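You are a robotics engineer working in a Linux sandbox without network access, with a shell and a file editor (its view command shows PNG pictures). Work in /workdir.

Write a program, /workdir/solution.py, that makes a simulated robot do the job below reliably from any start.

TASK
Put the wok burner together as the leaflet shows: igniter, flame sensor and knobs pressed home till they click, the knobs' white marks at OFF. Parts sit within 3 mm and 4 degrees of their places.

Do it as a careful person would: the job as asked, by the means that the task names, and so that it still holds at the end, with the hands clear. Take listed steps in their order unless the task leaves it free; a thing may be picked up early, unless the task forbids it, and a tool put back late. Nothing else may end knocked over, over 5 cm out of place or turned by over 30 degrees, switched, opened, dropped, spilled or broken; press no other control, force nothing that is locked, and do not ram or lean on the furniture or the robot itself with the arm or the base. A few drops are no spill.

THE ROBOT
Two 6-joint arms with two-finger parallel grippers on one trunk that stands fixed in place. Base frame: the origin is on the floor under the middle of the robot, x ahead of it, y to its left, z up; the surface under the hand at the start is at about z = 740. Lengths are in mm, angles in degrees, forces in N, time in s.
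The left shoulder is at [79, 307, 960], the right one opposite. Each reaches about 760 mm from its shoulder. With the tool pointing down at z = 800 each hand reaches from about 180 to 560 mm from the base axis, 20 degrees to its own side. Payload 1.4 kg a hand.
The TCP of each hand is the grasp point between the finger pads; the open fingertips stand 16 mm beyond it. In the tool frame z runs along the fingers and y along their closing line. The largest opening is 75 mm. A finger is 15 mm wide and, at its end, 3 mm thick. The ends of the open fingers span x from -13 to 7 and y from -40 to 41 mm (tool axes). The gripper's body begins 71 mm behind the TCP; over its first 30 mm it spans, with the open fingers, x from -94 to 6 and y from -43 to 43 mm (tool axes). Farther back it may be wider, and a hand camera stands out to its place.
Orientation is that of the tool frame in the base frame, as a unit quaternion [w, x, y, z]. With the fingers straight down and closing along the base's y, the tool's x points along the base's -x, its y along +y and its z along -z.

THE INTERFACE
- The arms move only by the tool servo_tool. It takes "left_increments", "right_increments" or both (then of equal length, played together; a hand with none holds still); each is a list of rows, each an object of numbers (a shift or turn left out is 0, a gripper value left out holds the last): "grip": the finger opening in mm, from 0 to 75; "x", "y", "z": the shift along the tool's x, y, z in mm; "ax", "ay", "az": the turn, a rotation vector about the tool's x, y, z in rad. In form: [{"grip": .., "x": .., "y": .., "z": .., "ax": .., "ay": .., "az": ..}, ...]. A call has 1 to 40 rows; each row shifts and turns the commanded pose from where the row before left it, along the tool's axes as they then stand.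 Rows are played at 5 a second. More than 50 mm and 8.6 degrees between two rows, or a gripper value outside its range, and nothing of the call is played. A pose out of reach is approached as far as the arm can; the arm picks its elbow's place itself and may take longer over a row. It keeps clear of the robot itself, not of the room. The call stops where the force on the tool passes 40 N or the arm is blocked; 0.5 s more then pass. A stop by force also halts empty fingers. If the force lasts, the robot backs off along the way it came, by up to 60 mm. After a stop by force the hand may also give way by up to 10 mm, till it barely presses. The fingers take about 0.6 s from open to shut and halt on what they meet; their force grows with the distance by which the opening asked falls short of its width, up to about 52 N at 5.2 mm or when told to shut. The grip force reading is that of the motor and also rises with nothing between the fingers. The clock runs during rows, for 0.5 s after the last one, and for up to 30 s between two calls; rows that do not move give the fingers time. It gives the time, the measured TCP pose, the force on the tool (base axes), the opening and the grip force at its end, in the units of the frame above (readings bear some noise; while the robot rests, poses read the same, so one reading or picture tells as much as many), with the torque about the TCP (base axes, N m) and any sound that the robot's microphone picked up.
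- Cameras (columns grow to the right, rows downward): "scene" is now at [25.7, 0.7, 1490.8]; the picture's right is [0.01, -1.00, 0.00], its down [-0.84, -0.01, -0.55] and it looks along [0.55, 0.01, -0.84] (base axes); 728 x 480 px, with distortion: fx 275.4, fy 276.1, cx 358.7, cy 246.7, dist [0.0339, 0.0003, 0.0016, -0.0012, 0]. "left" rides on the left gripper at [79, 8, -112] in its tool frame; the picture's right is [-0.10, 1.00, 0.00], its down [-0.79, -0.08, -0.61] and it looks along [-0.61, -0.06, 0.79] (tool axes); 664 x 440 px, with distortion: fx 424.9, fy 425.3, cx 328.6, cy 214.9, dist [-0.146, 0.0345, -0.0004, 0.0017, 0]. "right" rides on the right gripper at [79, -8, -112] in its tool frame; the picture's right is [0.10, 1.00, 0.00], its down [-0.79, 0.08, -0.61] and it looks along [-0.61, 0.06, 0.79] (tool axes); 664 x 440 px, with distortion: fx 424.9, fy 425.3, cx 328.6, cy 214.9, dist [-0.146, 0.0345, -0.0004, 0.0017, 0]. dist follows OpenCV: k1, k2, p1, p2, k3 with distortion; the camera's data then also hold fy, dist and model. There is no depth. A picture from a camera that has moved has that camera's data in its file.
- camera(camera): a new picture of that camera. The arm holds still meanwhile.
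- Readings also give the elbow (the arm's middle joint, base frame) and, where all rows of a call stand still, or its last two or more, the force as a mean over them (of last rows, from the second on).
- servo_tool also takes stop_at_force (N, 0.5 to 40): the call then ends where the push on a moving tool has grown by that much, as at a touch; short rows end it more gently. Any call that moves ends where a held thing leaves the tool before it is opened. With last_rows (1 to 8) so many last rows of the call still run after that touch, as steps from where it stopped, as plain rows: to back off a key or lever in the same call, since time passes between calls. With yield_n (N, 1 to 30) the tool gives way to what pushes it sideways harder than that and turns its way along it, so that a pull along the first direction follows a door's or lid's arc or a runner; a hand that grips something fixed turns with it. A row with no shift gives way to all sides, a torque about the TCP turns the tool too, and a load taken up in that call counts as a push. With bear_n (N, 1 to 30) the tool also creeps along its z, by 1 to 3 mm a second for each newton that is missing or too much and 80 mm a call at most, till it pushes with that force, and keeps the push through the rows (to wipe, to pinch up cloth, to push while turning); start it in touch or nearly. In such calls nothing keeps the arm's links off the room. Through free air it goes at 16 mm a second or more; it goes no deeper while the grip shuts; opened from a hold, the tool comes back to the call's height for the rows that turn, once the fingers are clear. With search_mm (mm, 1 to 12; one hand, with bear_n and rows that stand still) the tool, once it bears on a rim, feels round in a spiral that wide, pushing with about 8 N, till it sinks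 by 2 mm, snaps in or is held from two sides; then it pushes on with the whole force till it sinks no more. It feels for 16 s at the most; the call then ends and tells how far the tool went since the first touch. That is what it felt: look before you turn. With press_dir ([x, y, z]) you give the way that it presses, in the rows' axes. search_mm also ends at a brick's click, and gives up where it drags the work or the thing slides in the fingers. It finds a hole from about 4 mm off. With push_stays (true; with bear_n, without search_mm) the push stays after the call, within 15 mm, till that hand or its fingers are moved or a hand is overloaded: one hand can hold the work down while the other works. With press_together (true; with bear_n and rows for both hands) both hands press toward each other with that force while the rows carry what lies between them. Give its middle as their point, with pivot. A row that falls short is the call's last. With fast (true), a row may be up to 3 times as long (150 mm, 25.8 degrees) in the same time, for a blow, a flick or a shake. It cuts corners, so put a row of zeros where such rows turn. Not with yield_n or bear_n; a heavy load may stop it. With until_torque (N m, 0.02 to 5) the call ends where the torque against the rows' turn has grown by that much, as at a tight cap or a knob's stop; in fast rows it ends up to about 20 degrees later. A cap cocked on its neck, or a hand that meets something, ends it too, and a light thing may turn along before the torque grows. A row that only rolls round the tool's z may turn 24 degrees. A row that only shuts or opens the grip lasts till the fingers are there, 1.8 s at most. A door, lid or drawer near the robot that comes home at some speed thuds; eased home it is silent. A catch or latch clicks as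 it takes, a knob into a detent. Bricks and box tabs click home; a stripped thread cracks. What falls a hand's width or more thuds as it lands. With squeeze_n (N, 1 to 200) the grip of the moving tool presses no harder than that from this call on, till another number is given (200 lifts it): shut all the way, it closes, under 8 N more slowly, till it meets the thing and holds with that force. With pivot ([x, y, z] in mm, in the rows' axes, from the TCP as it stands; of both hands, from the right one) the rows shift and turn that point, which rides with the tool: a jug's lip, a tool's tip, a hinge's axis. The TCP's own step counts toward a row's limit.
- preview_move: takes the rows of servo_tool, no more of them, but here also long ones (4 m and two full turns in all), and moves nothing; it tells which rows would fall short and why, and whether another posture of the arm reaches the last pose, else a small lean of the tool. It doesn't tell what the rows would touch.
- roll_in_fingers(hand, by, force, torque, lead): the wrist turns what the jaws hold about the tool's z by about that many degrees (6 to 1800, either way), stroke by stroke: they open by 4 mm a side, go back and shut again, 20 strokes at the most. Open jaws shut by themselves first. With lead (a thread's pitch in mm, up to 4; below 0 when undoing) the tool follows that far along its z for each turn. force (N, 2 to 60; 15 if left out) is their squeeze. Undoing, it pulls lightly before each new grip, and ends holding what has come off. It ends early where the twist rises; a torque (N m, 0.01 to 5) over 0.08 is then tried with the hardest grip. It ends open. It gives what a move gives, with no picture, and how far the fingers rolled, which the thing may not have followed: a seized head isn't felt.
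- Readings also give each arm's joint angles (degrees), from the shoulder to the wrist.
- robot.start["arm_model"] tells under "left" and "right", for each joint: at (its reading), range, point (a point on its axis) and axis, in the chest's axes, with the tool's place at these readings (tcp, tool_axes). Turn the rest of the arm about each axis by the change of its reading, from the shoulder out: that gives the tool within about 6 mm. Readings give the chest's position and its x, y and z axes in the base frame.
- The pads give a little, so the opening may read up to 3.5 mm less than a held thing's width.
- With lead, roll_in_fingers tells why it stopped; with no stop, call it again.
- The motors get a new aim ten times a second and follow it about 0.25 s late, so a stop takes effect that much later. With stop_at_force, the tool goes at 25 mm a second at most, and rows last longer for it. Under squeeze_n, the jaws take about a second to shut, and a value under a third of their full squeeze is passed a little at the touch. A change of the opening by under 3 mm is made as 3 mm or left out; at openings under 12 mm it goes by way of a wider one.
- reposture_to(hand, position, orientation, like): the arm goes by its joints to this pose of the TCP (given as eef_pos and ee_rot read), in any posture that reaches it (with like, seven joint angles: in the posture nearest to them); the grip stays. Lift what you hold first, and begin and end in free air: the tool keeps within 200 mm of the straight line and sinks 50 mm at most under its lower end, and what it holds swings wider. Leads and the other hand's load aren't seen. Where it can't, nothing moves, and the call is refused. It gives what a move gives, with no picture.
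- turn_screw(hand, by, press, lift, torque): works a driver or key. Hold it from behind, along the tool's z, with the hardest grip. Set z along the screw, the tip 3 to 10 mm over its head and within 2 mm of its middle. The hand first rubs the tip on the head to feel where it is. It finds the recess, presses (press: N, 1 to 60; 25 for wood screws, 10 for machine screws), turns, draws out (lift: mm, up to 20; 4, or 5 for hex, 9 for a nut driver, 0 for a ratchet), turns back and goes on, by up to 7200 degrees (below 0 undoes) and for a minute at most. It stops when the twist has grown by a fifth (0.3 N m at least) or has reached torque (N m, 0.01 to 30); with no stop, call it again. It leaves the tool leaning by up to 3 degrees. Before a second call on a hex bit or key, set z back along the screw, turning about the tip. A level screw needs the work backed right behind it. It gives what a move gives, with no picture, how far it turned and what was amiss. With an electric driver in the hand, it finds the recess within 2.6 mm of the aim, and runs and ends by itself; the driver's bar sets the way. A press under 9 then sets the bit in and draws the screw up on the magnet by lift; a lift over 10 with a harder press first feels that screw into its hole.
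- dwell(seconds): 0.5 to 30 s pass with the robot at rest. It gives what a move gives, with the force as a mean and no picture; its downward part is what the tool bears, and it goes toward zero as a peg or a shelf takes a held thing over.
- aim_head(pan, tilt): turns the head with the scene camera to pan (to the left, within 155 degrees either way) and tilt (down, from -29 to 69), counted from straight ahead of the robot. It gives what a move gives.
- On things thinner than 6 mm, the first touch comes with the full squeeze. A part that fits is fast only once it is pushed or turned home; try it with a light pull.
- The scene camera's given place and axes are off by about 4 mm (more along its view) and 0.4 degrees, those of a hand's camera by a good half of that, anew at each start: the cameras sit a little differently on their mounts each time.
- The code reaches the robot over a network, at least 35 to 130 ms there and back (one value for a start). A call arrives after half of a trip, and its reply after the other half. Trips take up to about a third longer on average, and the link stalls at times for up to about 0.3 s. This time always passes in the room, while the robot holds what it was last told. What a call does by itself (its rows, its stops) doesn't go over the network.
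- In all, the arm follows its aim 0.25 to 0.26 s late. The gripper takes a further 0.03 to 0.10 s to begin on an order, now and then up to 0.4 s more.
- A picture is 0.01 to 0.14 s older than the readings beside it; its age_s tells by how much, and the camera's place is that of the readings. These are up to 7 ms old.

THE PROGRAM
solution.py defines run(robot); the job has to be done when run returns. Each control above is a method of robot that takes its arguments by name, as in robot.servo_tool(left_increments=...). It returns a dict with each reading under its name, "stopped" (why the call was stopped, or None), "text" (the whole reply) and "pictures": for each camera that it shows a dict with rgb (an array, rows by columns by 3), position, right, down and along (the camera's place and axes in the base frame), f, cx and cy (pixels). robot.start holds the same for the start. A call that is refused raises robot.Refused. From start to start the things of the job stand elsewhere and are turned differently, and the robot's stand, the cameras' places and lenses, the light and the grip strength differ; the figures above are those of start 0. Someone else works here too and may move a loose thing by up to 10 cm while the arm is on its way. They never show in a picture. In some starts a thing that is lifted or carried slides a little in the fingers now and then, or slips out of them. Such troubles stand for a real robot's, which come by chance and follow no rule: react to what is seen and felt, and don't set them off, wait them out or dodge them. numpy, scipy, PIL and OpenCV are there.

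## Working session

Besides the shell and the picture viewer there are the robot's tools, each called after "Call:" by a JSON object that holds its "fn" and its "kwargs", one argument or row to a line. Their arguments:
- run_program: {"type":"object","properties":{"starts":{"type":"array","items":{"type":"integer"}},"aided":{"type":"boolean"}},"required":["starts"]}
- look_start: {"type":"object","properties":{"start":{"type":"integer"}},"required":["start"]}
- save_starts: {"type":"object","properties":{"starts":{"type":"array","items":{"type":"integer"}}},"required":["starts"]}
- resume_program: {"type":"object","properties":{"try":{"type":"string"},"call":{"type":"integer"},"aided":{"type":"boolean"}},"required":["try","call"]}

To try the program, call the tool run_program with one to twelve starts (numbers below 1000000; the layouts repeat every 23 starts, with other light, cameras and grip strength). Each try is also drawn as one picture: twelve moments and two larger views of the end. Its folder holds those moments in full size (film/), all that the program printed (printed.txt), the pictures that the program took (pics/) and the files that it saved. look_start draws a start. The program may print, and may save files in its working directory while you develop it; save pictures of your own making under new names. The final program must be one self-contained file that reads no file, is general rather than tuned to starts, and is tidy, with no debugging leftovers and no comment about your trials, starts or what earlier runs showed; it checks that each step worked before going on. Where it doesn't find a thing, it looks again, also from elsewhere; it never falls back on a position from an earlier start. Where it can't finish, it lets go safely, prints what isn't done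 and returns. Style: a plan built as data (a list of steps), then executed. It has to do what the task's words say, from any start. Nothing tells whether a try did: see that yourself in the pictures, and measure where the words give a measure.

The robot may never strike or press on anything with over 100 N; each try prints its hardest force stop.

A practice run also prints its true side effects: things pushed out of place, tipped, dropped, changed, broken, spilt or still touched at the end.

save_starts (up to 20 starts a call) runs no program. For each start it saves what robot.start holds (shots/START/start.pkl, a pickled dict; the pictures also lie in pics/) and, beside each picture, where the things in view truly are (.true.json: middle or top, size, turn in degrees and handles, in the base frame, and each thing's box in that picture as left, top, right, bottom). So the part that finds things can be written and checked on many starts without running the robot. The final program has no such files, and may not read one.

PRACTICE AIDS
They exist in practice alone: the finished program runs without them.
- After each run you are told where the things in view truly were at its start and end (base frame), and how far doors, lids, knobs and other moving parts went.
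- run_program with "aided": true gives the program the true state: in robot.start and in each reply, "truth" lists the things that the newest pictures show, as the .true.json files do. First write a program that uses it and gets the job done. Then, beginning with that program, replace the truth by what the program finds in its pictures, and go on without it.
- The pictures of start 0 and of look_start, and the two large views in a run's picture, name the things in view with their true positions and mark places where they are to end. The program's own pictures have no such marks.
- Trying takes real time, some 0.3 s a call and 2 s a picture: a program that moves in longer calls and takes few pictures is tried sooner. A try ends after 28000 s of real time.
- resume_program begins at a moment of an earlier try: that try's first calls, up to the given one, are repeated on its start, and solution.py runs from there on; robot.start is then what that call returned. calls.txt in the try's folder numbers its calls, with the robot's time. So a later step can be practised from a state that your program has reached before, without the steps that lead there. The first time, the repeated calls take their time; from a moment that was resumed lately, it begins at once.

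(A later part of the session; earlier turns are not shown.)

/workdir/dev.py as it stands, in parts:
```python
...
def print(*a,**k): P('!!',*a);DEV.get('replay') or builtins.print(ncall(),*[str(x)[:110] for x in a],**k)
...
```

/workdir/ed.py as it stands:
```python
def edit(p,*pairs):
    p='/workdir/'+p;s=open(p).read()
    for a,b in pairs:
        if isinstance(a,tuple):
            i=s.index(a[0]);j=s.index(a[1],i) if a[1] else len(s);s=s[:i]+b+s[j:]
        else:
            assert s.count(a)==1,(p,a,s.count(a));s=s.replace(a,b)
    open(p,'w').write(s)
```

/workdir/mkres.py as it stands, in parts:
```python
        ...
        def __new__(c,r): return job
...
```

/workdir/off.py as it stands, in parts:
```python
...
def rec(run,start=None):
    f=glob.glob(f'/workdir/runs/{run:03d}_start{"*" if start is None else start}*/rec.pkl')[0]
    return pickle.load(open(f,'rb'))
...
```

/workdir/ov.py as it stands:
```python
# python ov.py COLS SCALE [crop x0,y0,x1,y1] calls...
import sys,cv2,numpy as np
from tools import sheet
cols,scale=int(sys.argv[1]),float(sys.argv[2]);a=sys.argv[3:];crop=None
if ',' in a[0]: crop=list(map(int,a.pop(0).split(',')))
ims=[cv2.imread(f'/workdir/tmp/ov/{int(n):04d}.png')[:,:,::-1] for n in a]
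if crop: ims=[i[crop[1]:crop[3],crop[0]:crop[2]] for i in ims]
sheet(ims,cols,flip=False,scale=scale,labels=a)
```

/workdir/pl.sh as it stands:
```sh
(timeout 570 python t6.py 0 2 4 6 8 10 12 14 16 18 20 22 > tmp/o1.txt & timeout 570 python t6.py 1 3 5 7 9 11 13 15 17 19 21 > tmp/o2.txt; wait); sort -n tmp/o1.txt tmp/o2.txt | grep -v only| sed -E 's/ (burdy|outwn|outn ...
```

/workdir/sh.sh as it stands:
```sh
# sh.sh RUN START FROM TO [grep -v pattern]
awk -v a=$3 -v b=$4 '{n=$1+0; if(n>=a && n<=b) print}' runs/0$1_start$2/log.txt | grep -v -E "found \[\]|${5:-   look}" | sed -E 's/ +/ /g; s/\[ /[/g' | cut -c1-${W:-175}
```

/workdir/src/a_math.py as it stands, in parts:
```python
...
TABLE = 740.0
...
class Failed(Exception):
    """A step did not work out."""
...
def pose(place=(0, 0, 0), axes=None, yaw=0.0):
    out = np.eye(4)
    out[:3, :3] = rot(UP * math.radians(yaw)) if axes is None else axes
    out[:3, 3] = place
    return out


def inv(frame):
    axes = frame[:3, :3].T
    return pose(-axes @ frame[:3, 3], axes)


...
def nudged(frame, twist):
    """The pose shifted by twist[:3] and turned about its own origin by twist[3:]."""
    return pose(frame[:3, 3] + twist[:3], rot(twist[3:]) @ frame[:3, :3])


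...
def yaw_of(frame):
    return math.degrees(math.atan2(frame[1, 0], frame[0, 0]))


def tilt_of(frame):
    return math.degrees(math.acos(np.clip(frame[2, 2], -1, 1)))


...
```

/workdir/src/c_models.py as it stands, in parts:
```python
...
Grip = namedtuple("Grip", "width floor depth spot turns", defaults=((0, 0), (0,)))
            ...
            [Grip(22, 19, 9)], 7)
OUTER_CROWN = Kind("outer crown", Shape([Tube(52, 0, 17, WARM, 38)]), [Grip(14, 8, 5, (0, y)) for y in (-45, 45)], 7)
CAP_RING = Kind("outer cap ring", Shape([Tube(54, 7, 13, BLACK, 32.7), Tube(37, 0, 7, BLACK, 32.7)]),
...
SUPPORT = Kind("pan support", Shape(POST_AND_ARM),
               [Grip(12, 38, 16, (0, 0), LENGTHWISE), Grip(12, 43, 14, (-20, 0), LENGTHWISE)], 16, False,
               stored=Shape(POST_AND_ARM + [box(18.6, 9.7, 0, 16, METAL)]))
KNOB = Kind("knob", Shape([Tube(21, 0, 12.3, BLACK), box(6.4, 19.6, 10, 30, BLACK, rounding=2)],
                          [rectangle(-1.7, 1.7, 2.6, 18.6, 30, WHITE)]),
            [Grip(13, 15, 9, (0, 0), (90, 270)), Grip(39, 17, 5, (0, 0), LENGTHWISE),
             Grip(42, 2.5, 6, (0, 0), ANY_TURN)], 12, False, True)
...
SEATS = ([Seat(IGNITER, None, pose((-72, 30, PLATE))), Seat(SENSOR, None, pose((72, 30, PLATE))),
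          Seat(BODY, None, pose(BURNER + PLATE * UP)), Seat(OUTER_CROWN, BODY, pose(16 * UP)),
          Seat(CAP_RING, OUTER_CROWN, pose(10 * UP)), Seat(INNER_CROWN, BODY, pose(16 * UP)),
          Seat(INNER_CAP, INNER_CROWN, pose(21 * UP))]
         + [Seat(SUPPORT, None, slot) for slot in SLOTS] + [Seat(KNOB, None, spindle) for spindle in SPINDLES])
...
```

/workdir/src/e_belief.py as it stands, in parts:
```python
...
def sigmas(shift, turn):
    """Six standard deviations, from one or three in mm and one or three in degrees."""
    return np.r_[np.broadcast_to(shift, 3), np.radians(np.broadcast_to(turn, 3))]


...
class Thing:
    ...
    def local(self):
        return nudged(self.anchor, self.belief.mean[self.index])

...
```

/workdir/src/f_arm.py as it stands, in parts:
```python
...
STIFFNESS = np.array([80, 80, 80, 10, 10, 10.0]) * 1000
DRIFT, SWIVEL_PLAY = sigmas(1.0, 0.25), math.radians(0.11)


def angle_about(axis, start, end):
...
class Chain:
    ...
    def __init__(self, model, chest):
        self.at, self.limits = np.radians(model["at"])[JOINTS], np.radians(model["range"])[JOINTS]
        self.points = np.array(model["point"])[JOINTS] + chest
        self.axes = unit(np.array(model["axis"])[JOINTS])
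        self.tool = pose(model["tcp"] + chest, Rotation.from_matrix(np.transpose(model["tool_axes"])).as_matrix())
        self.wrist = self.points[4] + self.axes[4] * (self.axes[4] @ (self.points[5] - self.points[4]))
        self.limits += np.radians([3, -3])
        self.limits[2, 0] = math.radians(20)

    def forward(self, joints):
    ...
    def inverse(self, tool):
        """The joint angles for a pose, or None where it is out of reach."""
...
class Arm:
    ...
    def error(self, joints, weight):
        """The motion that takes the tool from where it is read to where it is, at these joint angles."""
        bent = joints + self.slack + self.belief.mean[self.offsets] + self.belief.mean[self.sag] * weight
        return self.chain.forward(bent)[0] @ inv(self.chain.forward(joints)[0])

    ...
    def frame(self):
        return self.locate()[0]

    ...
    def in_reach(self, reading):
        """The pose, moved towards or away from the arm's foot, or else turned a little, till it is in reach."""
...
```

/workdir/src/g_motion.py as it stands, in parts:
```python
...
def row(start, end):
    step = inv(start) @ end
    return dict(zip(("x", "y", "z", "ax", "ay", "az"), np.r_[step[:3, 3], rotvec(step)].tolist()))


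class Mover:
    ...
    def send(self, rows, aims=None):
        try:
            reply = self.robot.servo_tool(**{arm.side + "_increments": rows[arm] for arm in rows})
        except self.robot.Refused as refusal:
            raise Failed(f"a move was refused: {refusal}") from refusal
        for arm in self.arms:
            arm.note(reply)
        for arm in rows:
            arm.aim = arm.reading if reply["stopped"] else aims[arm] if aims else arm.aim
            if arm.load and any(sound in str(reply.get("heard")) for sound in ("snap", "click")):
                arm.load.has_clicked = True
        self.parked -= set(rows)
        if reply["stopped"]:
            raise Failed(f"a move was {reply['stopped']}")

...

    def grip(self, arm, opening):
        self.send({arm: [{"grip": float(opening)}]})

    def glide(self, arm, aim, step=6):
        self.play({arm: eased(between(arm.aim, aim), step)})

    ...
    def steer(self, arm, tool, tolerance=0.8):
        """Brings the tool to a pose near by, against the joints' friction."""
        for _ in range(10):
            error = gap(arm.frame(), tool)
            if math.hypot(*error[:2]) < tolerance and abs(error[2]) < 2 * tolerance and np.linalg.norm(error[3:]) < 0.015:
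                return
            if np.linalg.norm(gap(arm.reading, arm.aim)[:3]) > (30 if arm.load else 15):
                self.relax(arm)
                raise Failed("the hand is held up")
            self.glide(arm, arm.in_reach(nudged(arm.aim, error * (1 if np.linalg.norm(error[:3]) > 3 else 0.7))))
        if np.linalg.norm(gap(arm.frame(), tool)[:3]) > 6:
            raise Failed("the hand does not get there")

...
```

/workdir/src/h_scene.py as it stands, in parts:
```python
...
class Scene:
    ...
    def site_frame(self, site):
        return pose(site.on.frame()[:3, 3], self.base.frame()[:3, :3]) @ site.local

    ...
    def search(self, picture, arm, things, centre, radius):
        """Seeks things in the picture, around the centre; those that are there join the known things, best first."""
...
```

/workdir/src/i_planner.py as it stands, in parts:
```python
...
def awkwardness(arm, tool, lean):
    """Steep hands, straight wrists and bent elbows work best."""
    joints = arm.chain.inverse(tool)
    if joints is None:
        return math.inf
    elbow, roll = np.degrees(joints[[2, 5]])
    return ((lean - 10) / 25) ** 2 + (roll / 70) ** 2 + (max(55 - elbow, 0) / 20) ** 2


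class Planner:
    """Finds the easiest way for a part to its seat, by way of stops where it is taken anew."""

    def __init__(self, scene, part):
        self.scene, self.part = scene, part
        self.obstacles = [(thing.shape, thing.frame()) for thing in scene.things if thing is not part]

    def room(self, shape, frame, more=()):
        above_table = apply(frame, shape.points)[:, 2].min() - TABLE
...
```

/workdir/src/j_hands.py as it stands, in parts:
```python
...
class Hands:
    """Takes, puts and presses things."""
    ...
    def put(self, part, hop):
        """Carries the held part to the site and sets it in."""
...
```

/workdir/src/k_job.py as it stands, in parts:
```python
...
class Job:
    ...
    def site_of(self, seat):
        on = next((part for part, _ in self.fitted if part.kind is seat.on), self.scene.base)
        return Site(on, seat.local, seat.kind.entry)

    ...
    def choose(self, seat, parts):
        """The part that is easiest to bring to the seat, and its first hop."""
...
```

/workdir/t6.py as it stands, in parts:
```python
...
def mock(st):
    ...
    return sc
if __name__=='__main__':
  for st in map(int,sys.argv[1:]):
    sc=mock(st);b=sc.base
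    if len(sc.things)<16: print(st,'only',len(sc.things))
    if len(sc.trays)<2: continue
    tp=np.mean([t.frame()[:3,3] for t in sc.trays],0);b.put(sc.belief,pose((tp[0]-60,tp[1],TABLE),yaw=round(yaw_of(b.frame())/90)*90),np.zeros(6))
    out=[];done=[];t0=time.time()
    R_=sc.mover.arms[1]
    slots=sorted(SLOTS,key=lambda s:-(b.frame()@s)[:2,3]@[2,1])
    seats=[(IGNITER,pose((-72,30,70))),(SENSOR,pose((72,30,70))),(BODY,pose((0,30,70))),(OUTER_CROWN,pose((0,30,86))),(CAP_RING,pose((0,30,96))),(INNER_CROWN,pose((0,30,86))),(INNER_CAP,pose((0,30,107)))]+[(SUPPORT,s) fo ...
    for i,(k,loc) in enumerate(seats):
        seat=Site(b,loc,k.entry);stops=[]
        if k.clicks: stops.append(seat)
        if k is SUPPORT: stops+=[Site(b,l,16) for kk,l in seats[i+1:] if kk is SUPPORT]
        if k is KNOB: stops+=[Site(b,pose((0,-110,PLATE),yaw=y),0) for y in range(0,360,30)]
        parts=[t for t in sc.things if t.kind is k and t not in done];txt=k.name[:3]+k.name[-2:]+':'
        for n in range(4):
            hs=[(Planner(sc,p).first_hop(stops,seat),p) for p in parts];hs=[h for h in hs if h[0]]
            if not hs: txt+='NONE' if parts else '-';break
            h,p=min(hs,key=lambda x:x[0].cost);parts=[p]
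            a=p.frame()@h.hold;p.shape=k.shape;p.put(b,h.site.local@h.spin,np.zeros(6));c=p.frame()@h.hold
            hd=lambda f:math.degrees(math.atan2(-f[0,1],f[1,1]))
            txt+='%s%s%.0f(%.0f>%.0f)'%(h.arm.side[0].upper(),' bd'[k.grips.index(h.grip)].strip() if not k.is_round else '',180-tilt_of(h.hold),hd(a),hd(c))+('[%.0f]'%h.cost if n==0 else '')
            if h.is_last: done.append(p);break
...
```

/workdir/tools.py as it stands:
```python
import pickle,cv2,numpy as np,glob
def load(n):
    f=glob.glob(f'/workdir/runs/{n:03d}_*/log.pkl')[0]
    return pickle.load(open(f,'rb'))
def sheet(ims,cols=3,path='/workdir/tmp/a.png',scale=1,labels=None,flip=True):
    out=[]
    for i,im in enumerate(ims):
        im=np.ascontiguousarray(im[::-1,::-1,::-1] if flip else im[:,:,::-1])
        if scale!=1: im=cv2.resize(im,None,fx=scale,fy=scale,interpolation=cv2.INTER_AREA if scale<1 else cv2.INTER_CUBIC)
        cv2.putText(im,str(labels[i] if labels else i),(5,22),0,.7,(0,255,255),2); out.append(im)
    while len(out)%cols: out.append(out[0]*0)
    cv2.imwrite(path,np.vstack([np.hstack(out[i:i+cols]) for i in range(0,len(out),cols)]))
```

```bash
cd /workdir && for s in 46 48 50 51 55 60 66 68; do echo == $s; grep -A400 "TAKE outwn" runs/021_start$s/log.txt | awk '/TAKE outng/{exit} {print}' | grep -E "TAKE|held|released" | sed -E 's/ +/ /g; s/\[ /[/g' | cut -c1-150;  grep -A400 "TAKE outwn" runs/021_start$s/log.txt | awk '/TAKE outng/{exit} {print}' | grep " load" | sed -n '2p;$p' | sed -E 's/ +/ /g; s/\[ /[/g'; done
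```

```text
== 46
159 313 TAKE outwn [406. 217. 744.] left w 14 lean 0 last [0. 0. 16.] cost 7
169 329 held: opening 14.8 vs plan [5. 0.9 1.1] tilt 0.8 yaw 0.2
265 449 released [3. -1.4 -0.3] tilt 0.4 yaw 0.0 TRUE [426 205 752] y-83 t0
265 449 TAKE outwn [414. 210. 744.] left w 14 lean 15 last [0. 0. 16.] cost 7
276 464 held: opening 14.6 vs plan [1.5 -1. 0.7] tilt 0.4 yaw 0.0
296 488 released [0.3 -0.5 0.2] tilt 0.4 yaw 45.1 TRUE [456 -46 834] y-130 t0
177 342 load [-5.8 -44.2 22.4] open 14.6 off [-0.5 -2.4 17.5] tilt 0.6 yaw 105.0
291 482 load [1.6 44.2 25.7] open 14.3 off [0.2 0.2 1. ] tilt 0.1 yaw 44.7
== 48
167 319 TAKE outwn [418. 260. 744.] left w 14 lean 0 last [0. 0. 16.] cost 7
175 334 held: opening 15.0 vs plan [5.5 0.8 2.9] tilt 0.5 yaw 0.4
258 443 released [1.2 0.3 -0.5] tilt 0.6 yaw 0.0 TRUE [423 260 752] y-84 t0
258 443 TAKE outwn [421. 260. 744.] left w 14 lean 0 last [0. 0. 16.] cost 7
267 454 held: opening 14.6 vs plan [4.4 1. 0.5] tilt 0.4 yaw 0.1
293 490 released [0.5 -0.5 0. ] tilt 0.1 yaw 104.6 TRUE [461 6 834] y-65 t0
183 347 load [-6. -44.3 20.6] open 15.0 off [0.4 0.7 18.9] tilt 0.2 yaw 119.9
288 483 load [-4.9 -44.1 22.9] open 14.6 off [0.7 -0.5 2.5] tilt 0.2 yaw 104.7
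== 50
218 476 TAKE outwn [417. 300. 744.] left w 14 lean 0 last [0. 0. 16.] cost 6
226 494 held: opening 14.8 vs plan [3.9 0.5 0.6] tilt 0.5 yaw 0.2
242 516 released [0.5 -0.2 0.8] tilt 0.5 yaw -179.7 TRUE [436 16 834] y-88 t0
231 504 load [-4.3 -44.6 22.9] open 14.8 off [0.6 -1.3 13.1] tilt 0.9 yaw -180.0
237 510 load [-4.1 -44.6 22.9] open 14.8 off [0.5 0. 2. ] tilt 0.4 yaw -179.7
== 51
187 354 TAKE outwn [413. 322. 744.] left w 14 lean 0 last [0. 0. 16.] cost 6
198 372 held: opening 14.7 vs plan [3.7 1.8 0.2] tilt 0.1 yaw 0.0
215 393 released [-0.2 -0.5 0.3] tilt 0.2 yaw 90.0 TRUE [461 55 834] y-89 t0
203 381 load [-4.7 -44.3 23.3] open 14.4 off [-0.5 0.1 17.2] tilt 0.6 yaw 89.9
210 387 load [-4.6 -44.2 23.3] open 14.4 off [-0.1 -0.5 1.9] tilt 0.2 yaw 90.1
== 55
259 544 TAKE outwn [420. 302. 744.] left w 14 lean 0 last [0. 0. 16.] cost 6
267 560 held: opening 14.7 vs plan [4.3 0.6 0.3] tilt 0.4 yaw 0.2
283 582 released [-0.5 -0.1 -0.1] tilt 0.2 yaw 105.0 TRUE [468 55 834] y-64 t0
272 570 load [-5. -44.4 23.1] open 14.7 off [0. -0.2 17.8] tilt 0.6 yaw 105.0
278 576 load [-5. -44.4 23.1] open 14.5 off [-0.6 -0.3 1.3] tilt 0.5 yaw 104.9
== 60
163 321 TAKE outwn [424. 322. 744.] left w 14 lean 0 last [0. 0. 16.] cost 6
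171 336 held: opening 14.8 vs plan [4.1 1.6 1.1] tilt 0.5 yaw 0.2
189 359 released [-0.1 -0.7 0.5] tilt 0.2 yaw 90.1 TRUE [472 47 834] y-92 t0
177 347 load [-5. -44.5 22.5] open 14.8 off [-0.4 0.1 15.1] tilt 0.6 yaw 90.0
184 353 load [-4.8 -44.4 22.4] open 14.8 off [0. -0.6 1.9] tilt 0.4 yaw 90.1
== 66
243 538 TAKE outwn [410. 398. 744.] left w 14 lean 0 last [0. 0. 16.] cost 6
256 556 held: opening 14.4 vs plan [3.8 1.9 -0.9] tilt 0.0 yaw 0.3
275 582 released [-0.4 -0.6 0.2] tilt 0.3 yaw 60.0 TRUE [456 144 834] y-115 t0
264 570 load [-4.8 -44.3 24.6] open 14.4 off [-0.1 1.6 16.3] tilt 0.2 yaw 60.3
270 576 load [-4.7 -44.4 24.6] open 14.1 off [-0.5 -0.5 0.6] tilt 0.4 yaw 60.0
== 68
173 339 TAKE outwn [439. 307. 744.] left w 14 lean 0 last [0. 0. 16.] cost 6
182 354 held: opening 14.4 vs plan [3.5 1.6 0.7] tilt 0.5 yaw 0.0
205 381 released [1. -0.6 0.1] tilt 1.2 yaw -29.8 TRUE [437 83 834] y-116 t0
188 365 load [-4.4 -44.4 22.9] open 14.4 off [0.1 0.2 16.2] tilt 0.5 yaw -30.1
200 376 load [-4.3 -44.4 23. ] open 14.4 off [1. -0.4 1.6] tilt 0.2 yaw -29.9
```

```bash
cd /workdir && grep -E "TAKE|!!" runs/021_start50/log.txt | awk '$1>330 && $1<520' | cut -c1-130; bash sh.sh 21 50 415 500 '   look|steer' | head -48
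```

```text
345  680 TAKE panrt [ 530. -344.  744.] right w 12 lean 30 last [-74. -44.  70.] cost 9
495  922 !! Trying to fit the pan support: it does not go in.
495  922 TAKE panrt [ 521. -336.  765.] right w 12 lean 30 last [-74. -44.  70.] cost 9
503  931 !! Trying to fit the pan support: it is not where it was.
503  931 TAKE panrt [ 451. -346.  744.] right w 12 lean 25 last [-74. -44.  70.] cost 9
416 794 load [16.3 0.1 62.3] open 11.9 off [4.3 -0.8 26.4] tilt 5.8 yaw 0.5
422 800 sink [-1 1 0]
423 802 sink r lag [5.8 -0.3 2.9] F [0.2 0.5 -0.2] off [6.7 -2.6 17. ] tilt 6.0 yaw 0.0 TRUE [503 80 857] y43 t8
424 805 sink r lag [-7.3 12.8 3.6] F [2.4 -1.4 1.8] off [7.5 2.9 15.7] tilt 5.8 yaw 0.7 TRUE [501 81 856] y44 t8
425 808 sink r lag [-3.6 -6.3 -8.7] F [0.2 0.9 1. ] off [-1.9 1.5 14.4] tilt 4.6 yaw 0.4 TRUE [496 76 856] y44 t7
426 810 sink r lag [5.9 0.1 -2.5] F [-2.5 -1.9 -0.4] off [8.4 -0.9 15.7] tilt 2.4 yaw -0.1 TRUE [505 81 857] y43 t5
427 813 sink r lag [3.5 -1.5 -3.1] F [5.1 4.3 2.9] off [11.7 -1.2 16.4] tilt 2.8 yaw -0.5 TRUE [507 83 857] y43 t5
428 813 load [16.4 0. 62.2] open 11.9 off [12.3 -1.1 17.2] tilt 2.7 yaw -0.5
433 829 load [19.3 0.1 64.8] open 11.9 off [-9.7 -5. 55. ] tilt 2.3 yaw -0.2
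436 832 load [19.5 0.3 64.7] open 11.9 off [-2.9 -2.1 24.1] tilt 5.4 yaw -0.1
440 836 sink [1 1 0]
441 838 sink r lag [1.2 -2.3 -4.2] F [3.7 0.9 2.5] off [-4. -1.2 20.4] tilt 5.3 yaw -0.1 TRUE [535 -320 796] y-91 t7
442 840 sink r lag [21.6 -3.9 0.4] F [0.8 0.8 0.4] off [-4.9 3.7 20.4] tilt 4.8 yaw -0.2 TRUE [538 -319 795] y-91 t6
443 843 sink r lag [4.7 -19.2 3.8] F [-2.3 3.4 -1.5] off [-1.5 1.3 16.1] tilt 4.9 yaw -0.2 TRUE [538 -321 791] y-91 t6
444 846 sink r lag [1.9 -5.9 -0.1] F [0. 1.6 1.2] off [-1.2 -0.1 4.3] tilt 0.3 yaw 0.3 TRUE [535 -318 778] y-90 t2
445 849 sink r lag [3.1 -5.7 -0.4] F [-5.3 0.9 -1. ] off [-0.8 -1.2 4.7] tilt 0.1 yaw 0.2 TRUE [535 -319 778] y-90 t1
446 849 load [23.4 -0.1 64.3] open 11.9 off [-5.7 -0.6 2.4] tilt 2.4 yaw 0.2
448 852 load [24.8 0.2 62.9] open 11.9 off [-9.8 -2.9 29.4] tilt 7.5 yaw -0.5
452 855 load [24.4 -0.2 63.2] open 11.9 off [-4.2 2.1 26.3] tilt 5.0 yaw 0.2
455 858 sink [1 -1 0]
456 860 sink r lag [4.7 -2. 0.2] F [1.5 1.6 2.1] off [-4.6 2.4 19.4] tilt 6.0 yaw 0.4 TRUE [536 -323 795] y-90 t5
457 862 sink r lag [-8.6 -1.8 -4.5] F [2.3 1. 0.5] off [-2.2 -12.7 18.6] tilt 3.8 yaw 0.3 TRUE [524 -325 794] y-90 t3
458 865 sink r lag [5.8 -7.3 2.5] F [5.4 3.4 -1.2] off [12.1 -11.4 18.8] tilt 2.7 yaw -0.5 TRUE [523 -337 793] y-91 t1
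459 868 sink r lag [15.6 4.1 -9.1] F [-3.8 -0.5 2.5] off [10.1 -10.6 17.8] tilt 1.9 yaw 0.2 TRUE [525 -336 793] y-90 t3
460 871 sink r lag [15.1 4.4 -9.4] F [4.7 2.4 3.1] off [11. -10.1 18.4] tilt 2.3 yaw 0.5 TRUE [526 -335 793] y-90 t4
461 871 load [23.7 -0. 63.7] open 11.9 off [11.5 -10.4 18.7] tilt 2.5 yaw 0.4
463 874 load [23.7 -0.3 63.8] open 11.9 off [-4.6 2.4 27.7] tilt 5.2 yaw 0.1
466 876 load [24.6 0.2 63.2] open 11.9 off [-6. -1.2 26.1] tilt 6.1 yaw -0.3
468 878 sink [1 1 0]
469 880 sink r lag [2.8 -3.1 -0.9] F [-8.8 -0.9 1.2] off [-4.2 -1.4 18.5] tilt 5.6 yaw -0.0 TRUE [536 -323 795] y-91 t5
470 883 sink r lag [5.6 -2.1 7. ] F [-4.8 -0.5 -2.1] off [-2.7 24.9 15.3] tilt 4.1 yaw -0.1 TRUE [559 -323 791] y-91 t2
471 886 sink r lag [-4.8 -9. 8.6] F [-1. -0.6 -3.1] off [10.4 14.3 13.7] tilt 2.2 yaw -1.1 TRUE [552 -336 789] y-92 t1
472 888 sink r lag [-7.9 1.9 2.2] F [4.3 -0.4 -1.7] off [8.5 14.8 4.3] tilt 3.1 yaw -0.5 TRUE [550 -334 778] y-91 t4
473 891 sink r lag [-7.5 1. 3.3] F [6.1 0.3 -1.3] off [8. 14.9 3.4] tilt 3.6 yaw -0.3 TRUE [550 -333 777] y-91 t4
474 891 load [24.3 -0.2 63.3] open 11.9 off [9. 16.2 2.6] tilt 3.6 yaw -0.3
476 894 load [23.9 -0.1 63.6] open 11.9 off [-3.1 -0.1 32.8] tilt 4.7 yaw -0.1
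480 898 load [23.6 -0.2 63.8] open 11.9 off [-3. 3.1 28.7] tilt 5.4 yaw -0.0
483 901 sink [1 -1 0]
484 902 sink r lag [4. 0.5 -2.7] F [2.2 -0.1 2.4] off [-3.1 2. 19.4] tilt 5.8 yaw 0.1 TRUE [535 -324 795] y-91 t5
485 905 sink r lag [-16. -0. -8.3] F [5.9 1.5 1.7] off [-2.8 -4.7 19.1] tilt 4.8 yaw 0.6 TRUE [531 -324 795] y-90 t4
486 908 sink r lag [1.5 -6.8 -0.4] F [-0.8 0.4 -1.4] off [10.1 -7.1 18.5] tilt 3.3 yaw -0.3 TRUE [527 -335 794] y-91 t3
487 911 sink r lag [11.3 6.2 -11.9] F [-3. 0.6 4.4] off [8.8 -6. 17.4] tilt 1.6 yaw 1.0 TRUE [529 -334 793] y-90 t3
488 914 sink r lag [8.4 3.3 -11. ] F [-3. 0.1 3.9] off [6.2 -2.1 16.6] tilt 1.6 yaw 1.3 TRUE [532 -330 791] y-89 t3
489 914 load [23.7 -0.1 63.7] open 11.9 off [6.1 -2.8 17.3] tilt 1.4 yaw 1.2
495 922 released [-8.5 -6. 20.5] tilt 5.3 yaw 0.3 TRUE [532 -292 767] y-94 t64
495 922 !! Trying to fit the pan support: it does not go in.
495 922 TAKE panrt [521. -336. 765.] right w 12 lean 30 last [-74. -44. 70.] cost 9
```

```bash
cd /workdir && bash sh.sh 21 50 345 415 '   look|steer' | head -34; python rp.py 21 50 345 465 > tmp/rp.txt; ls tmp/ov | tr '\n' ' '
```

```text
345 680 released [-0.3 -0.3 1.2] tilt 0.5 yaw 119.8 TRUE [437 16 861] y77 t180
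345 680 TAKE panrt [530. -344. 744.] right w 12 lean 30 last [-74. -44. 70.] cost 9
359 706 held: opening 11.9 vs plan [0.1 -0.6 0.2] tilt 0.1 yaw -0.7
363 720 load [14.2 -0.1 64.8] open 11.9 off [-17.7 1.7 33.2] tilt 7.2 yaw 0.3
368 724 load [14.8 0. 64. ] open 11.9 off [3.1 2.3 25.2] tilt 5.4 yaw -0.1
375 731 sink [-1 -1 0]
376 733 sink r lag [4. 0.3 5.2] F [1.8 1.1 1.4] off [7.6 1.6 17.7] tilt 6.2 yaw -0.2 TRUE [501 78 857] y43 t8
377 735 sink r lag [18.4 -12.2 7.7] F [-4.1 -1.1 -2. ] off [5.2 -3.2 15.6] tilt 5.7 yaw -0.7 TRUE [501 75 856] y43 t8
378 738 sink r lag [-1.4 -8.7 -5.8] F [1.3 1.6 1.2] off [-2. -2.6 14.8] tilt 4.9 yaw -0.6 TRUE [497 71 856] y43 t7
379 741 sink r lag [5.2 0.8 -1.1] F [4.5 2. 1.1] off [7.4 -0.2 16.7] tilt 2.4 yaw 0.5 TRUE [502 79 857] y44 t4
380 744 sink r lag [3.6 0.2 -1.2] F [3.7 4.4 1.6] off [9.3 0.1 16.8] tilt 2.7 yaw 0.7 TRUE [504 80 857] y44 t5
381 744 load [15.4 -0. 63.4] open 11.9 off [8.9 -0.9 16.7] tilt 2.4 yaw 0.7
383 747 load [15.7 -0. 63.2] open 11.9 off [3.2 4.1 24.9] tilt 4.8 yaw 0.3
386 749 load [15.8 0. 63. ] open 11.9 off [4.9 -0.5 27.9] tilt 5.6 yaw 0.8
392 755 sink [-1 1 0]
393 757 sink r lag [6.5 -0.7 4.8] F [-5.3 -4.3 -1.2] off [5.1 -1.8 17.5] tilt 5.8 yaw 0.2 TRUE [500 78 857] y44 t8
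394 759 sink r lag [-6.4 13.6 4.6] F [7.8 3.6 1.4] off [4.6 3. 17. ] tilt 5.4 yaw 0.9 TRUE [498 78 856] y44 t7
395 762 sink r lag [-4.7 -7. -7.2] F [1.7 1. 1.6] off [-1.9 1.8 15.1] tilt 4.6 yaw 0.6 TRUE [495 75 856] y44 t7
396 765 sink r lag [6.5 -0.4 -1.3] F [1.5 1.1 3.2] off [6.8 -0.4 16.5] tilt 2.2 yaw -0.0 TRUE [503 79 857] y43 t4
397 768 sink r lag [5.4 -0.5 -1.8] F [4.9 4.6 1.8] off [7.7 -1. 17. ] tilt 2.2 yaw -0.1 TRUE [503 80 857] y43 t5
398 768 load [16. -0. 62.8] open 11.9 off [7.6 -1.1 17. ] tilt 2.2 yaw -0.1
400 771 load [16.1 0.1 62.6] open 11.9 off [2.3 -6.8 23.2] tilt 4.9 yaw -0.1
403 773 load [16.2 0. 62.5] open 11.9 off [5. 2.6 30.1] tilt 5.8 yaw -0.4
405 776 sink [-1 -1 0]
406 778 sink r lag [4.6 0.2 2. ] F [-0.9 -0.1 -0.1] off [6.1 2.6 18. ] tilt 6.1 yaw -0.0 TRUE [501 78 857] y43 t8
407 780 sink r lag [18.6 -13.7 4.4] F [-2.5 -0.4 -0.6] off [5.3 -3.7 16.1] tilt 5.8 yaw -0.7 TRUE [503 76 856] y43 t8
408 784 sink r lag [-2.1 -10.1 -9.3] F [0.7 0.7 1.2] off [-1.4 -1.2 15.4] tilt 5.3 yaw -0.3 TRUE [498 72 856] y43 t7
409 786 sink r lag [5.4 0.8 -4. ] F [-3.1 -2. 0.2] off [6.2 -1.4 16.4] tilt 2.3 yaw 0.2 TRUE [503 79 857] y44 t5
410 789 sink r lag [3.6 -0.6 -4.3] F [-3.4 -3.1 -0.5] off [8.8 -2.2 16.7] tilt 2.4 yaw 0.4 TRUE [505 80 857] y44 t5
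411 789 load [16.2 0. 62.4] open 11.9 off [8.6 -1. 17. ] tilt 2.4 yaw 0.5
413 792 load [16.3 -0.1 62.4] open 11.9 off [1.1 1.9 21.6] tilt 4.6 yaw 0.1
0349.png 0351.png 0359.png 0363.png 0368.png 0381.png 0383.png 0386.png 0398.png 0400.png 0403.png 0411.png 0413.png 0416.png 0428.png 0433.png 0436.png 0446.png 0448.png 0452.png 0461.png 0463.png 
```

```bash
cd /workdir && python ov.py 3 0.7 300,150,1050,880 359 363 368 381 436 446
```

```text
(no output)
```

View /workdir/tmp/a.png

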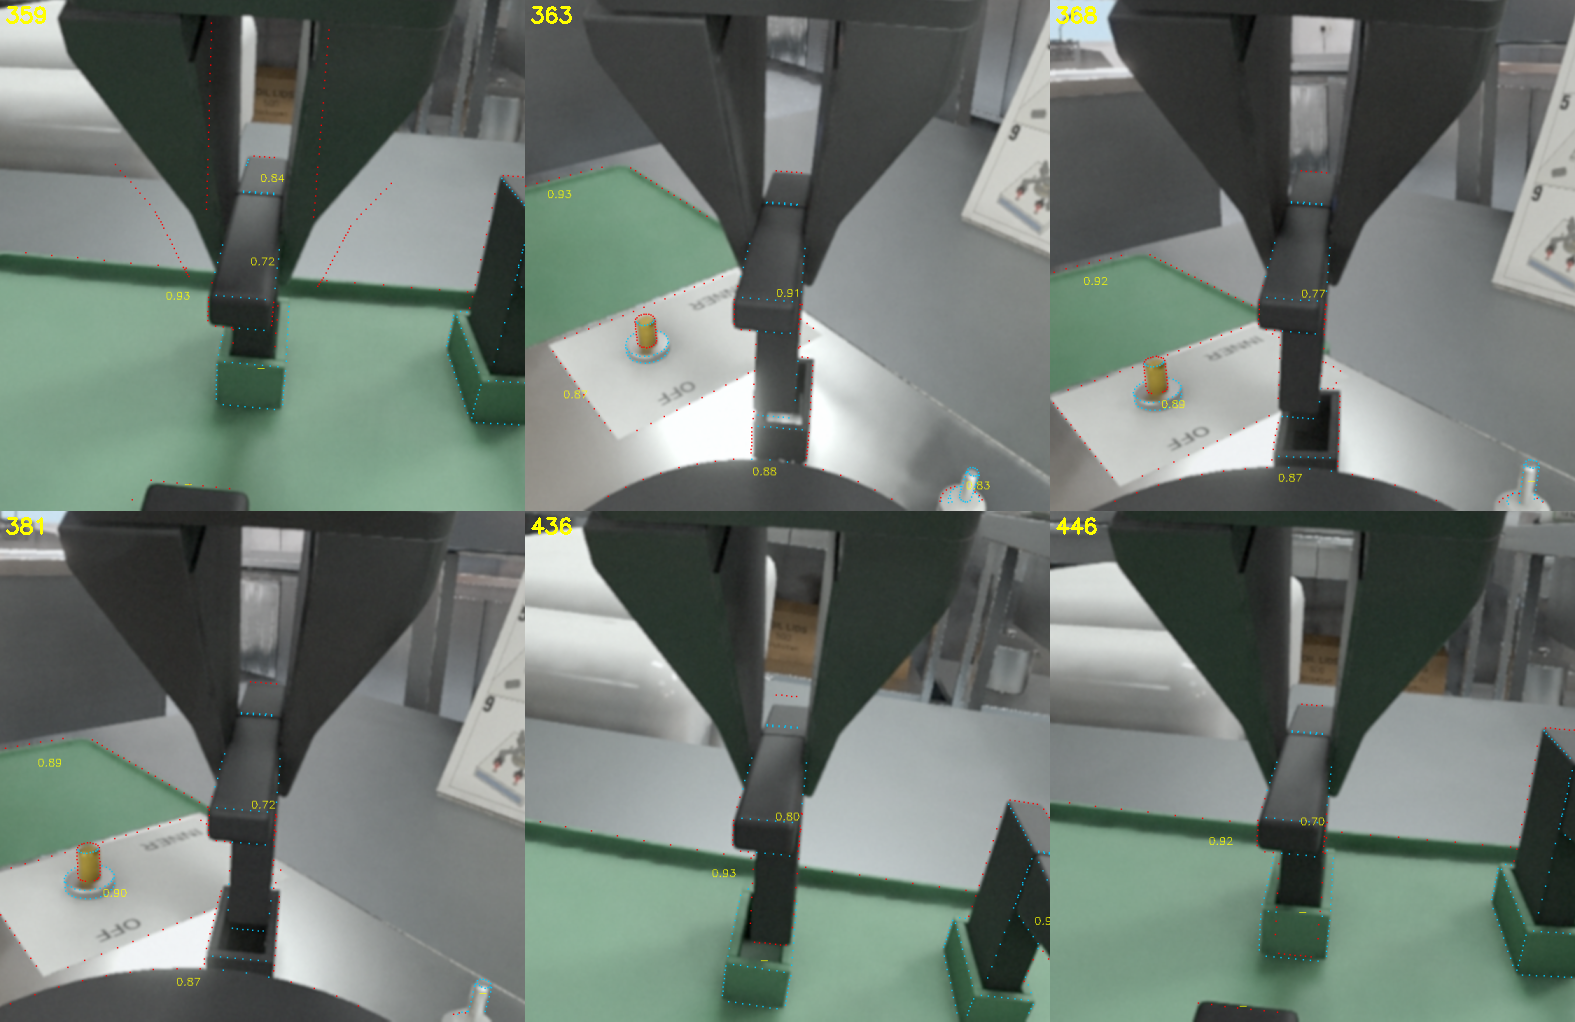

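```bash
cd /workdir && python - <<'E'
import re,glob,numpy as np,off
for f in sorted(glob.glob('runs/021*/log.txt')):
    prev=None;out=[];n=0
    for l in open(f):
        if 'TAKE' in l: prev=None;nm=l.split()[3]
        m=re.search(r'load \[(.*?)\]',l)
        if m:
            v=np.array(m.group(1).split(),float);n+=1
            if prev is not None and np.linalg.norm(v-prev)>1.8: out.append('%s@%s %s'%(nm,l.split()[0],(v-prev).round(0).astype(int).tolist()))
            prev=v
    s,log=off.rec(21,int(f[14:16]))[:2];J=np.array([e[sd+'_joint angles'] for _,_,e in log if 'left_joint angles' in e for sd in('left','right')])
    print(f[14:16],n,'max swivel',J[:,0].max(),'; '.join(out).replace(', ',','))
E
grep -B1 -A3 "!!" runs/021_start68/log.txt | head -8 | cut -c1-200; grep found runs/021_start68/log.txt | head -9 | cut -c1-250
```

```text
46 59 max swivel 50.8 
48 60 max swivel 53.2 
50 61 max swivel 52.9 panrt@433 [3,0,3]; panrt@446 [4,0,0]; panrt@448 [1,0,-1]; panrt@584 [-3,-1,2]
51 77 max swivel 60.2 panrt@455 [-7,-2,3]; panrt@457 [15,1,7]; panrt@552 [-4,3,2]; panrt@554 [3,-3,-2]; panrt@568 [-6,-1,3]; panrt@570 [-4,2,2]; panrt@583 [23,0,-4]; panrt@601 [-14,0,1]
55 31 max swivel 59.9 panrt@529 [4,1,11]
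60 50 max swivel 59.2 panrt@399 [-4,3,2]; panrt@401 [2,-3,-2]
66 55 max swivel 72.5 
68 19 max swivel 51.6 
270  470   released [0.2 0.1 0.4] tilt 1.6 yaw -14.7 TRUE [437  84 842] y-148 t0
270  470 !! Trying to fit the inner cap: it is out of reach.
270  470 !! Trying to fit the inner cap: it is out of reach.
270  470 !! Trying to fit the inner cap: it is out of reach.
270  470 !! Trying to fit the inner cap: it is out of reach.
270  470 !! Trying to fit the inner cap: it is out of reach.
271  481 SLIDE [446.1  57.6 740.4] tilt 0.1 yaw 0.6 to [665.   62.5 740. ] tilt 0.2 yaw 5.2
274  488    look l f0.89 tray0.81 tray0.88 base0.82 igner0.40 panrt0.95 panrt0.85 panrt0.96 panrt0.30 outwn0.89 burdy0.89 outng0.44 innwn0.87
  4    8    found [('tray', [491.0, 370.0, 740.0], 0.91)]
  8   16    found [('tray', [491.0, -244.0, 740.0], 0.99)]
 10   22    found [('base', [658.0, 75.0, 740.0], 0.92)]
 12   30    found [('igner', [400.0, -180.0, 744.0], 0.91), ('flaor', [402.0, -281.0, 744.0], 0.91), ('panrt', [473.0, -324.0, 744.0], 0.77)]
 14   43    found [('panrt', [468.0, -203.0, 744.0], 0.98), ('panrt', [547.0, -322.0, 744.0], 0.94), ('panrt', [534.0, -200.0, 744.0], 0.79)]
 16   57    found [('innap', [637.0, -125.0, 744.0], 0.79)]
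 19   72    found [('outwn', [436.0, 310.0, 744.0], 0.98)]
 21   82    found [('burdy', [598.0, 312.0, 744.0], 0.98), ('outng', [515.0, 433.0, 744.0], 0.87)]
 23   93    found [('innwn', [626.0, 447.0, 744.0], 0.95)]
```

```bash
cd /workdir && python rp.py 21 68 0 24 > tmp/rp.txt; python ov.py 3 0.42 12 14 16 19 21 23;  python - <<'E'
import off
s,log=off.rec(21,68)[:2]
print({(t['name'],tuple(t['centre'])) for _,_,e in log[:24] for t in e.get('truth') or [] if 'knob' in t['name'] or 'inner cap' in t['name']})
E
```

```text
{('gas knob', (608.0, -241.0, 759.0)), ('gas knob', (624.0, -154.0, 759.0)), ('inner cap', (397.0, 436.0, 751.0))}
```

View /workdir/tmp/a.png

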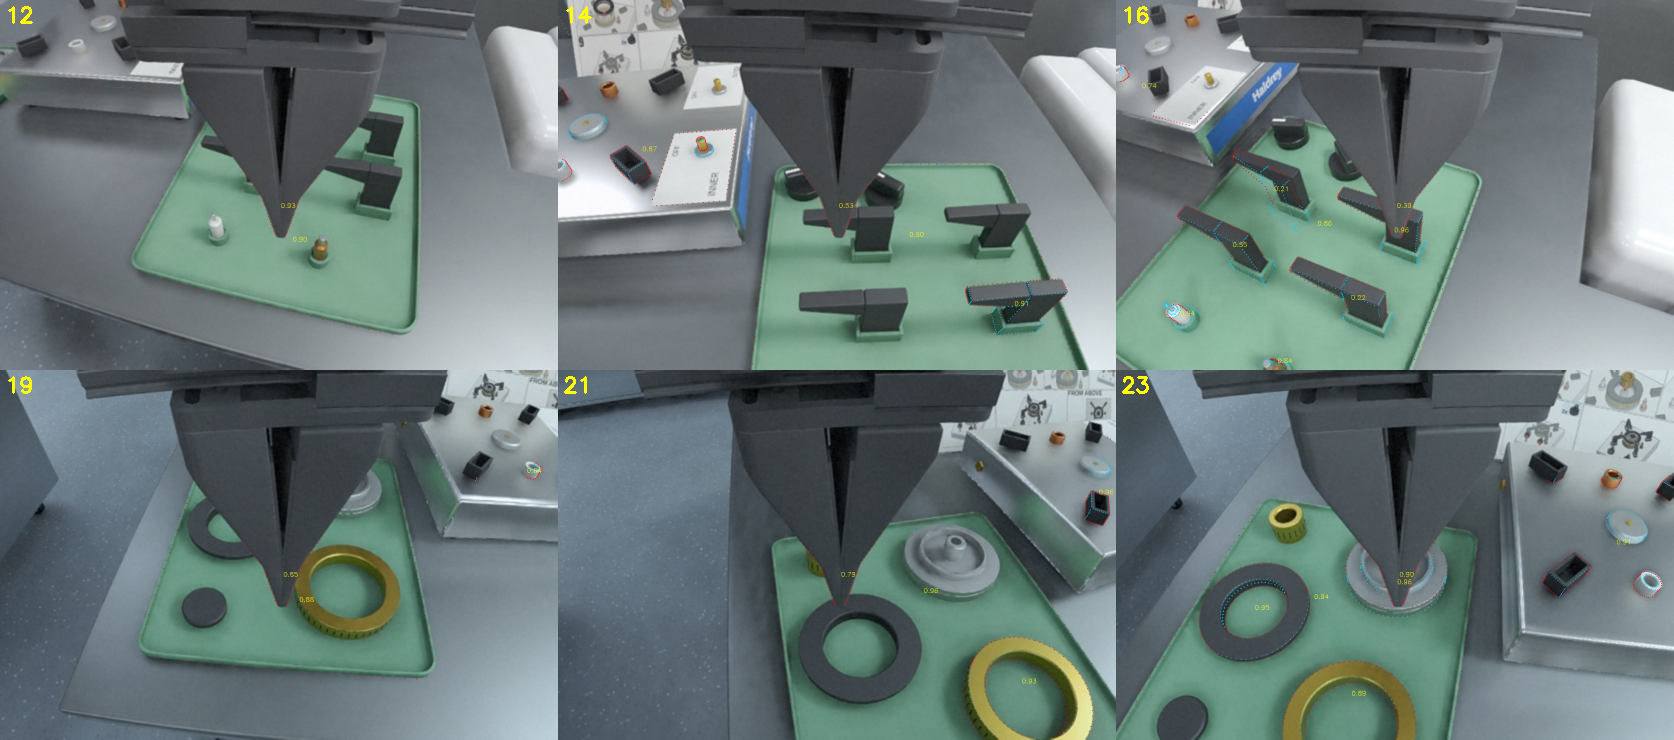

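```bash
cd /workdir && cp -r src src_021
python - <<'E'
from ed import edit
edit('src/f_arm.py',("        self.limits[2, 0] = math.radians(20)\n","        self.limits[0, 1], self.limits[2, 0] = MOST_INWARD, LEAST_BENT\n"),
 ("DRIFT, SWIVEL_PLAY = sigmas(1.0, 0.25), math.radians(0.11)\n","DRIFT, SWIVEL_PLAY = sigmas(1.0, 0.25), math.radians(0.11)\nMOST_INWARD, LEAST_BENT = np.radians([67, 18])\n"))
edit('src/g_motion.py',
 (("        for arm in rows:\n            arm.aim = arm.reading if reply","    def grip(self"),'''        trouble = reply["stopped"] or "out of reach" in reply["text"] and "cut short"
        for arm in rows:
            arm.aim = arm.reading if trouble else aims[arm] if aims else arm.aim
            if arm.load and any(sound in str(reply.get("heard")) for sound in ("snap", "click")):
                arm.load.has_clicked = True
        self.parked -= set(rows)
        if trouble:
            raise Failed(f"a move was {trouble}")

    def play(self, paths):
        """Takes one arm or both through equally long lists of aims."""
        for first in range(0, max(map(len, paths.values())), 40):
            aims = {arm: [arm.aim, *map(arm.in_reach, path[first:first + 40])] for arm, path in paths.items()}
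            self.send({arm: [row(a, b) for a, b in zip(aims[arm], aims[arm][1:])] for arm in paths},
                      {arm: aims[arm][-1] for arm in paths})

'''),
 ("self.glide(arm, arm.in_reach(nudged(arm.aim, error * (1 if np.linalg.norm(error[:3]) > 3 else 0.7))))","self.glide(arm, nudged(arm.aim, error * (1 if np.linalg.norm(error[:3]) > 3 else 0.7)))"))
edit('src/c_models.py',("[Grip(14, 8, 5, (0, y))","[Grip(14, 9, 5, (0, y))"))
E
grep -n "in_reach" src/*.py | cut -c1-170
```

```text
src/f_arm.py:133:    def in_reach(self, reading):
src/g_motion.py:51:            aims = {arm: [arm.aim, *map(arm.in_reach, path[first:first + 40])] for arm, path in paths.items()}
src/g_motion.py:85:            return arm.in_reach(shifted(aim, max(TRAVEL_HEIGHT - apply(aim, points)[:, 2].min(), 0) * UP))
src/g_motion.py:88:            return eased(lambda share: arm.in_reach(between(start, end)(share)), 30) + [end]
src/g_motion.py:91:        goal = arm.in_reach(shifted(arm.reading_for(tool), droop * UP))
src/j_hands.py:145:        self.mover.glide(arm, arm.in_reach(backed(arm.reading, 20)), 6)
src/j_hands.py:146:        self.mover.glide(arm, arm.in_reach(backed(arm.aim, BACK_OFF - 20)), 15)
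src/j_hands.py:167:                aims = [arm.in_reach(arm.leaning(arm.reading_for(tool), force + 0.3 * np.linalg.norm(force) * UP))
```

```bash
cd /workdir && python - <<'E'
from ed import edit
edit('src/i_planner.py',(("    elbow, roll = np.degrees(joints[[2, 5]])","class Planner"),'''    swivel, elbow, roll = np.degrees(joints[[0, 2, 5]])
    return np.square([(lean - 10) / 25, roll / 70, max(60 - elbow, 0) / 12, max(swivel - 50, 0) / 8]).sum()


'''))
s=open('t6.py').read()
s=s[:s.index("if __name__")]+'''
if __name__=='__main__':
  for st in map(int,sys.argv[1:]):
    sc=mock(st);b=sc.base
    if len(sc.trays)<2: continue
    tp=np.mean([t.frame()[:3,3] for t in sc.trays],0);b.put(sc.belief,pose((tp[0]-60,tp[1],TABLE),yaw=round(yaw_of(b.frame())/90)*90),np.zeros(6))
    job=Job.__new__(Job);job.scene=sc;job.mover=sc.mover;job.hands=Hands(sc);job.free_seats=list(SEATS);job.fitted=[];job.mishaps=0
    sc.find=lambda parts:parts
    out=[];t0=time.time();hops=0
    for k in [s.kind for s in SEATS]:
        seat=max((seat for seat in job.free_seats if seat.kind is k),key=lambda seat:sc.site_frame(job.site_of(seat))[:2,3]@[2,1])
        parts=[t for t in sc.things if t.kind is k and all(t is not d for d,_ in job.fitted)];txt=k.name[:2]+k.name[-1]+':'
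        for n in range(4):
            try: p,h=job.choose(seat,parts)
            except Failed: txt+='NONE' if parts else '-';break
            parts=[p];hops+=1
            a=p.frame()@h.hold;p.shape=k.shape;p.put(b,inv(b.frame())@sc.site_frame(h.site)@h.spin,np.zeros(6));c=p.frame()@h.hold
            el=lambda f:math.degrees(h.arm.chain.inverse(f)[2])
            txt+='%s%.0f'%(h.arm.side[0].upper(),180-tilt_of(h.hold))+('(e%.0f)'%el(c) if el(c)<45 else '')+('(p%.0f)'%el(a) if el(a)<35 else '')+('' if h.is_last else 'F%d,%d'%tuple(h.site.local[:2,3]) if not h.site.entry else '>')
            if h.is_last: job.fitted.append((p,seat));job.free_seats=[o for o in job.free_seats if o is not seat];break
        if k in (SUPPORT,KNOB) or len(txt)>7: out.append(txt)
    print(st,int(tp[1]),'%.0fs'%(time.time()-t0),hops,' '.join(out).replace('pat:','').replace('knb:','k:'),flush=True)
'''
open('t6.py','w').write(s)
open('pl.sh','w').write('export OMP_NUM_THREADS=1 OPENBLAS_NUM_THREADS=1\n(python t6.py 0 2 4 6 10 12 14 16 18 20 22 > tmp/o1.txt & python t6.py 1 3 5 7 9 11 13 15 17 19 21 > tmp/o2.txt; wait); sort -n tmp/o1.txt tmp/o2.txt\n')
E
bash pl.sh
```

```text
0 -46 14s 11 R30 R15 R15 R10 k:NONE k:NONE
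1 5 18s 13 R30 R15 R15 R5 k:R10 k:R30
2 6 24s 15 R35 R35(e40) R10F0,-110L15 R5 k:R25 k:R40>L5
3 6 34s 16 R35 R35(e37) R10F0,-110L15 R10 k:R45>R5 k:R30F0,-110L10
4 50 31s 15 R30 R10 R15 R15 k:R35F0,-110L10 k:R50F0,-110L0
5 56 34s 17 R40 R15>L25 R15>L15 R15 k:R25F0,-110L5 k:R45F0,-110L5
6 106 28s 16 L35(p34) R15>L25 R15>L15 R15 k:R20 k:R45F0,-110L10
7 48 30s 16 R40 R15>L25 R15>L15 R15 k:R25 k:R45F0,-110L5
9 52 28s 16 R40 R10F0,-110L30 R15>L15 R15 k:R25 k:R40F0,-110L10
10 54 25s 16 igr:R35>L5 R40 R10F0,-110L35 R15>L15 R25 k:R20 k:R25
11 104 26s 16 L30 R10>L15 R15>L15 R15 k:R15 k:R30F0,-110L10
12 0 19s 13 R35 R35(e43) R10(e44) R15 k:R30F0,-110L10 k:-
13 0 18s 13 R30 R15 R15 R15 k:R15 k:R5
14 49 32s 18 igr:R35>L5 R40(e44) R10F0,-110L30 R15>L15 R15 k:R20F0,-110L0 k:R40F0,-110L10
15 6 25s 15 R35 R35(e38) R10F0,-110L15 R10 k:R25 k:R45>L5
16 49 30s 16 R40 R10F0,-110L30 R15>L15 R15 k:R20 k:R40F0,-110L5
17 100 24s 17 R15>L15 R15>L25 R15>L15 R15 k:R30 k:R45>L5
18 101 29s 18 R15>L15 R15>L25 R15>L15 R15 k:R25F0,-110L10 k:R50(p33)F0,-110L5
19 101 31s 18 R15>L15 R15>L25 R15>L15 R15 k:R25F0,-110L10 k:R45F0,-110L5
20 147 30s 17 L30 R15>L15 R15>L15 R15 k:R30F0,-110L0 k:R55F0,-110L5
21 102 26s 17 R15>L15 R10>L25 R15>L15 R15 k:R20 k:R45F0,-110L10
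22 51 21s 15 flr:R30(e44) R40 R15>L25 R15>L15 R15 k:R20 k:R30
```

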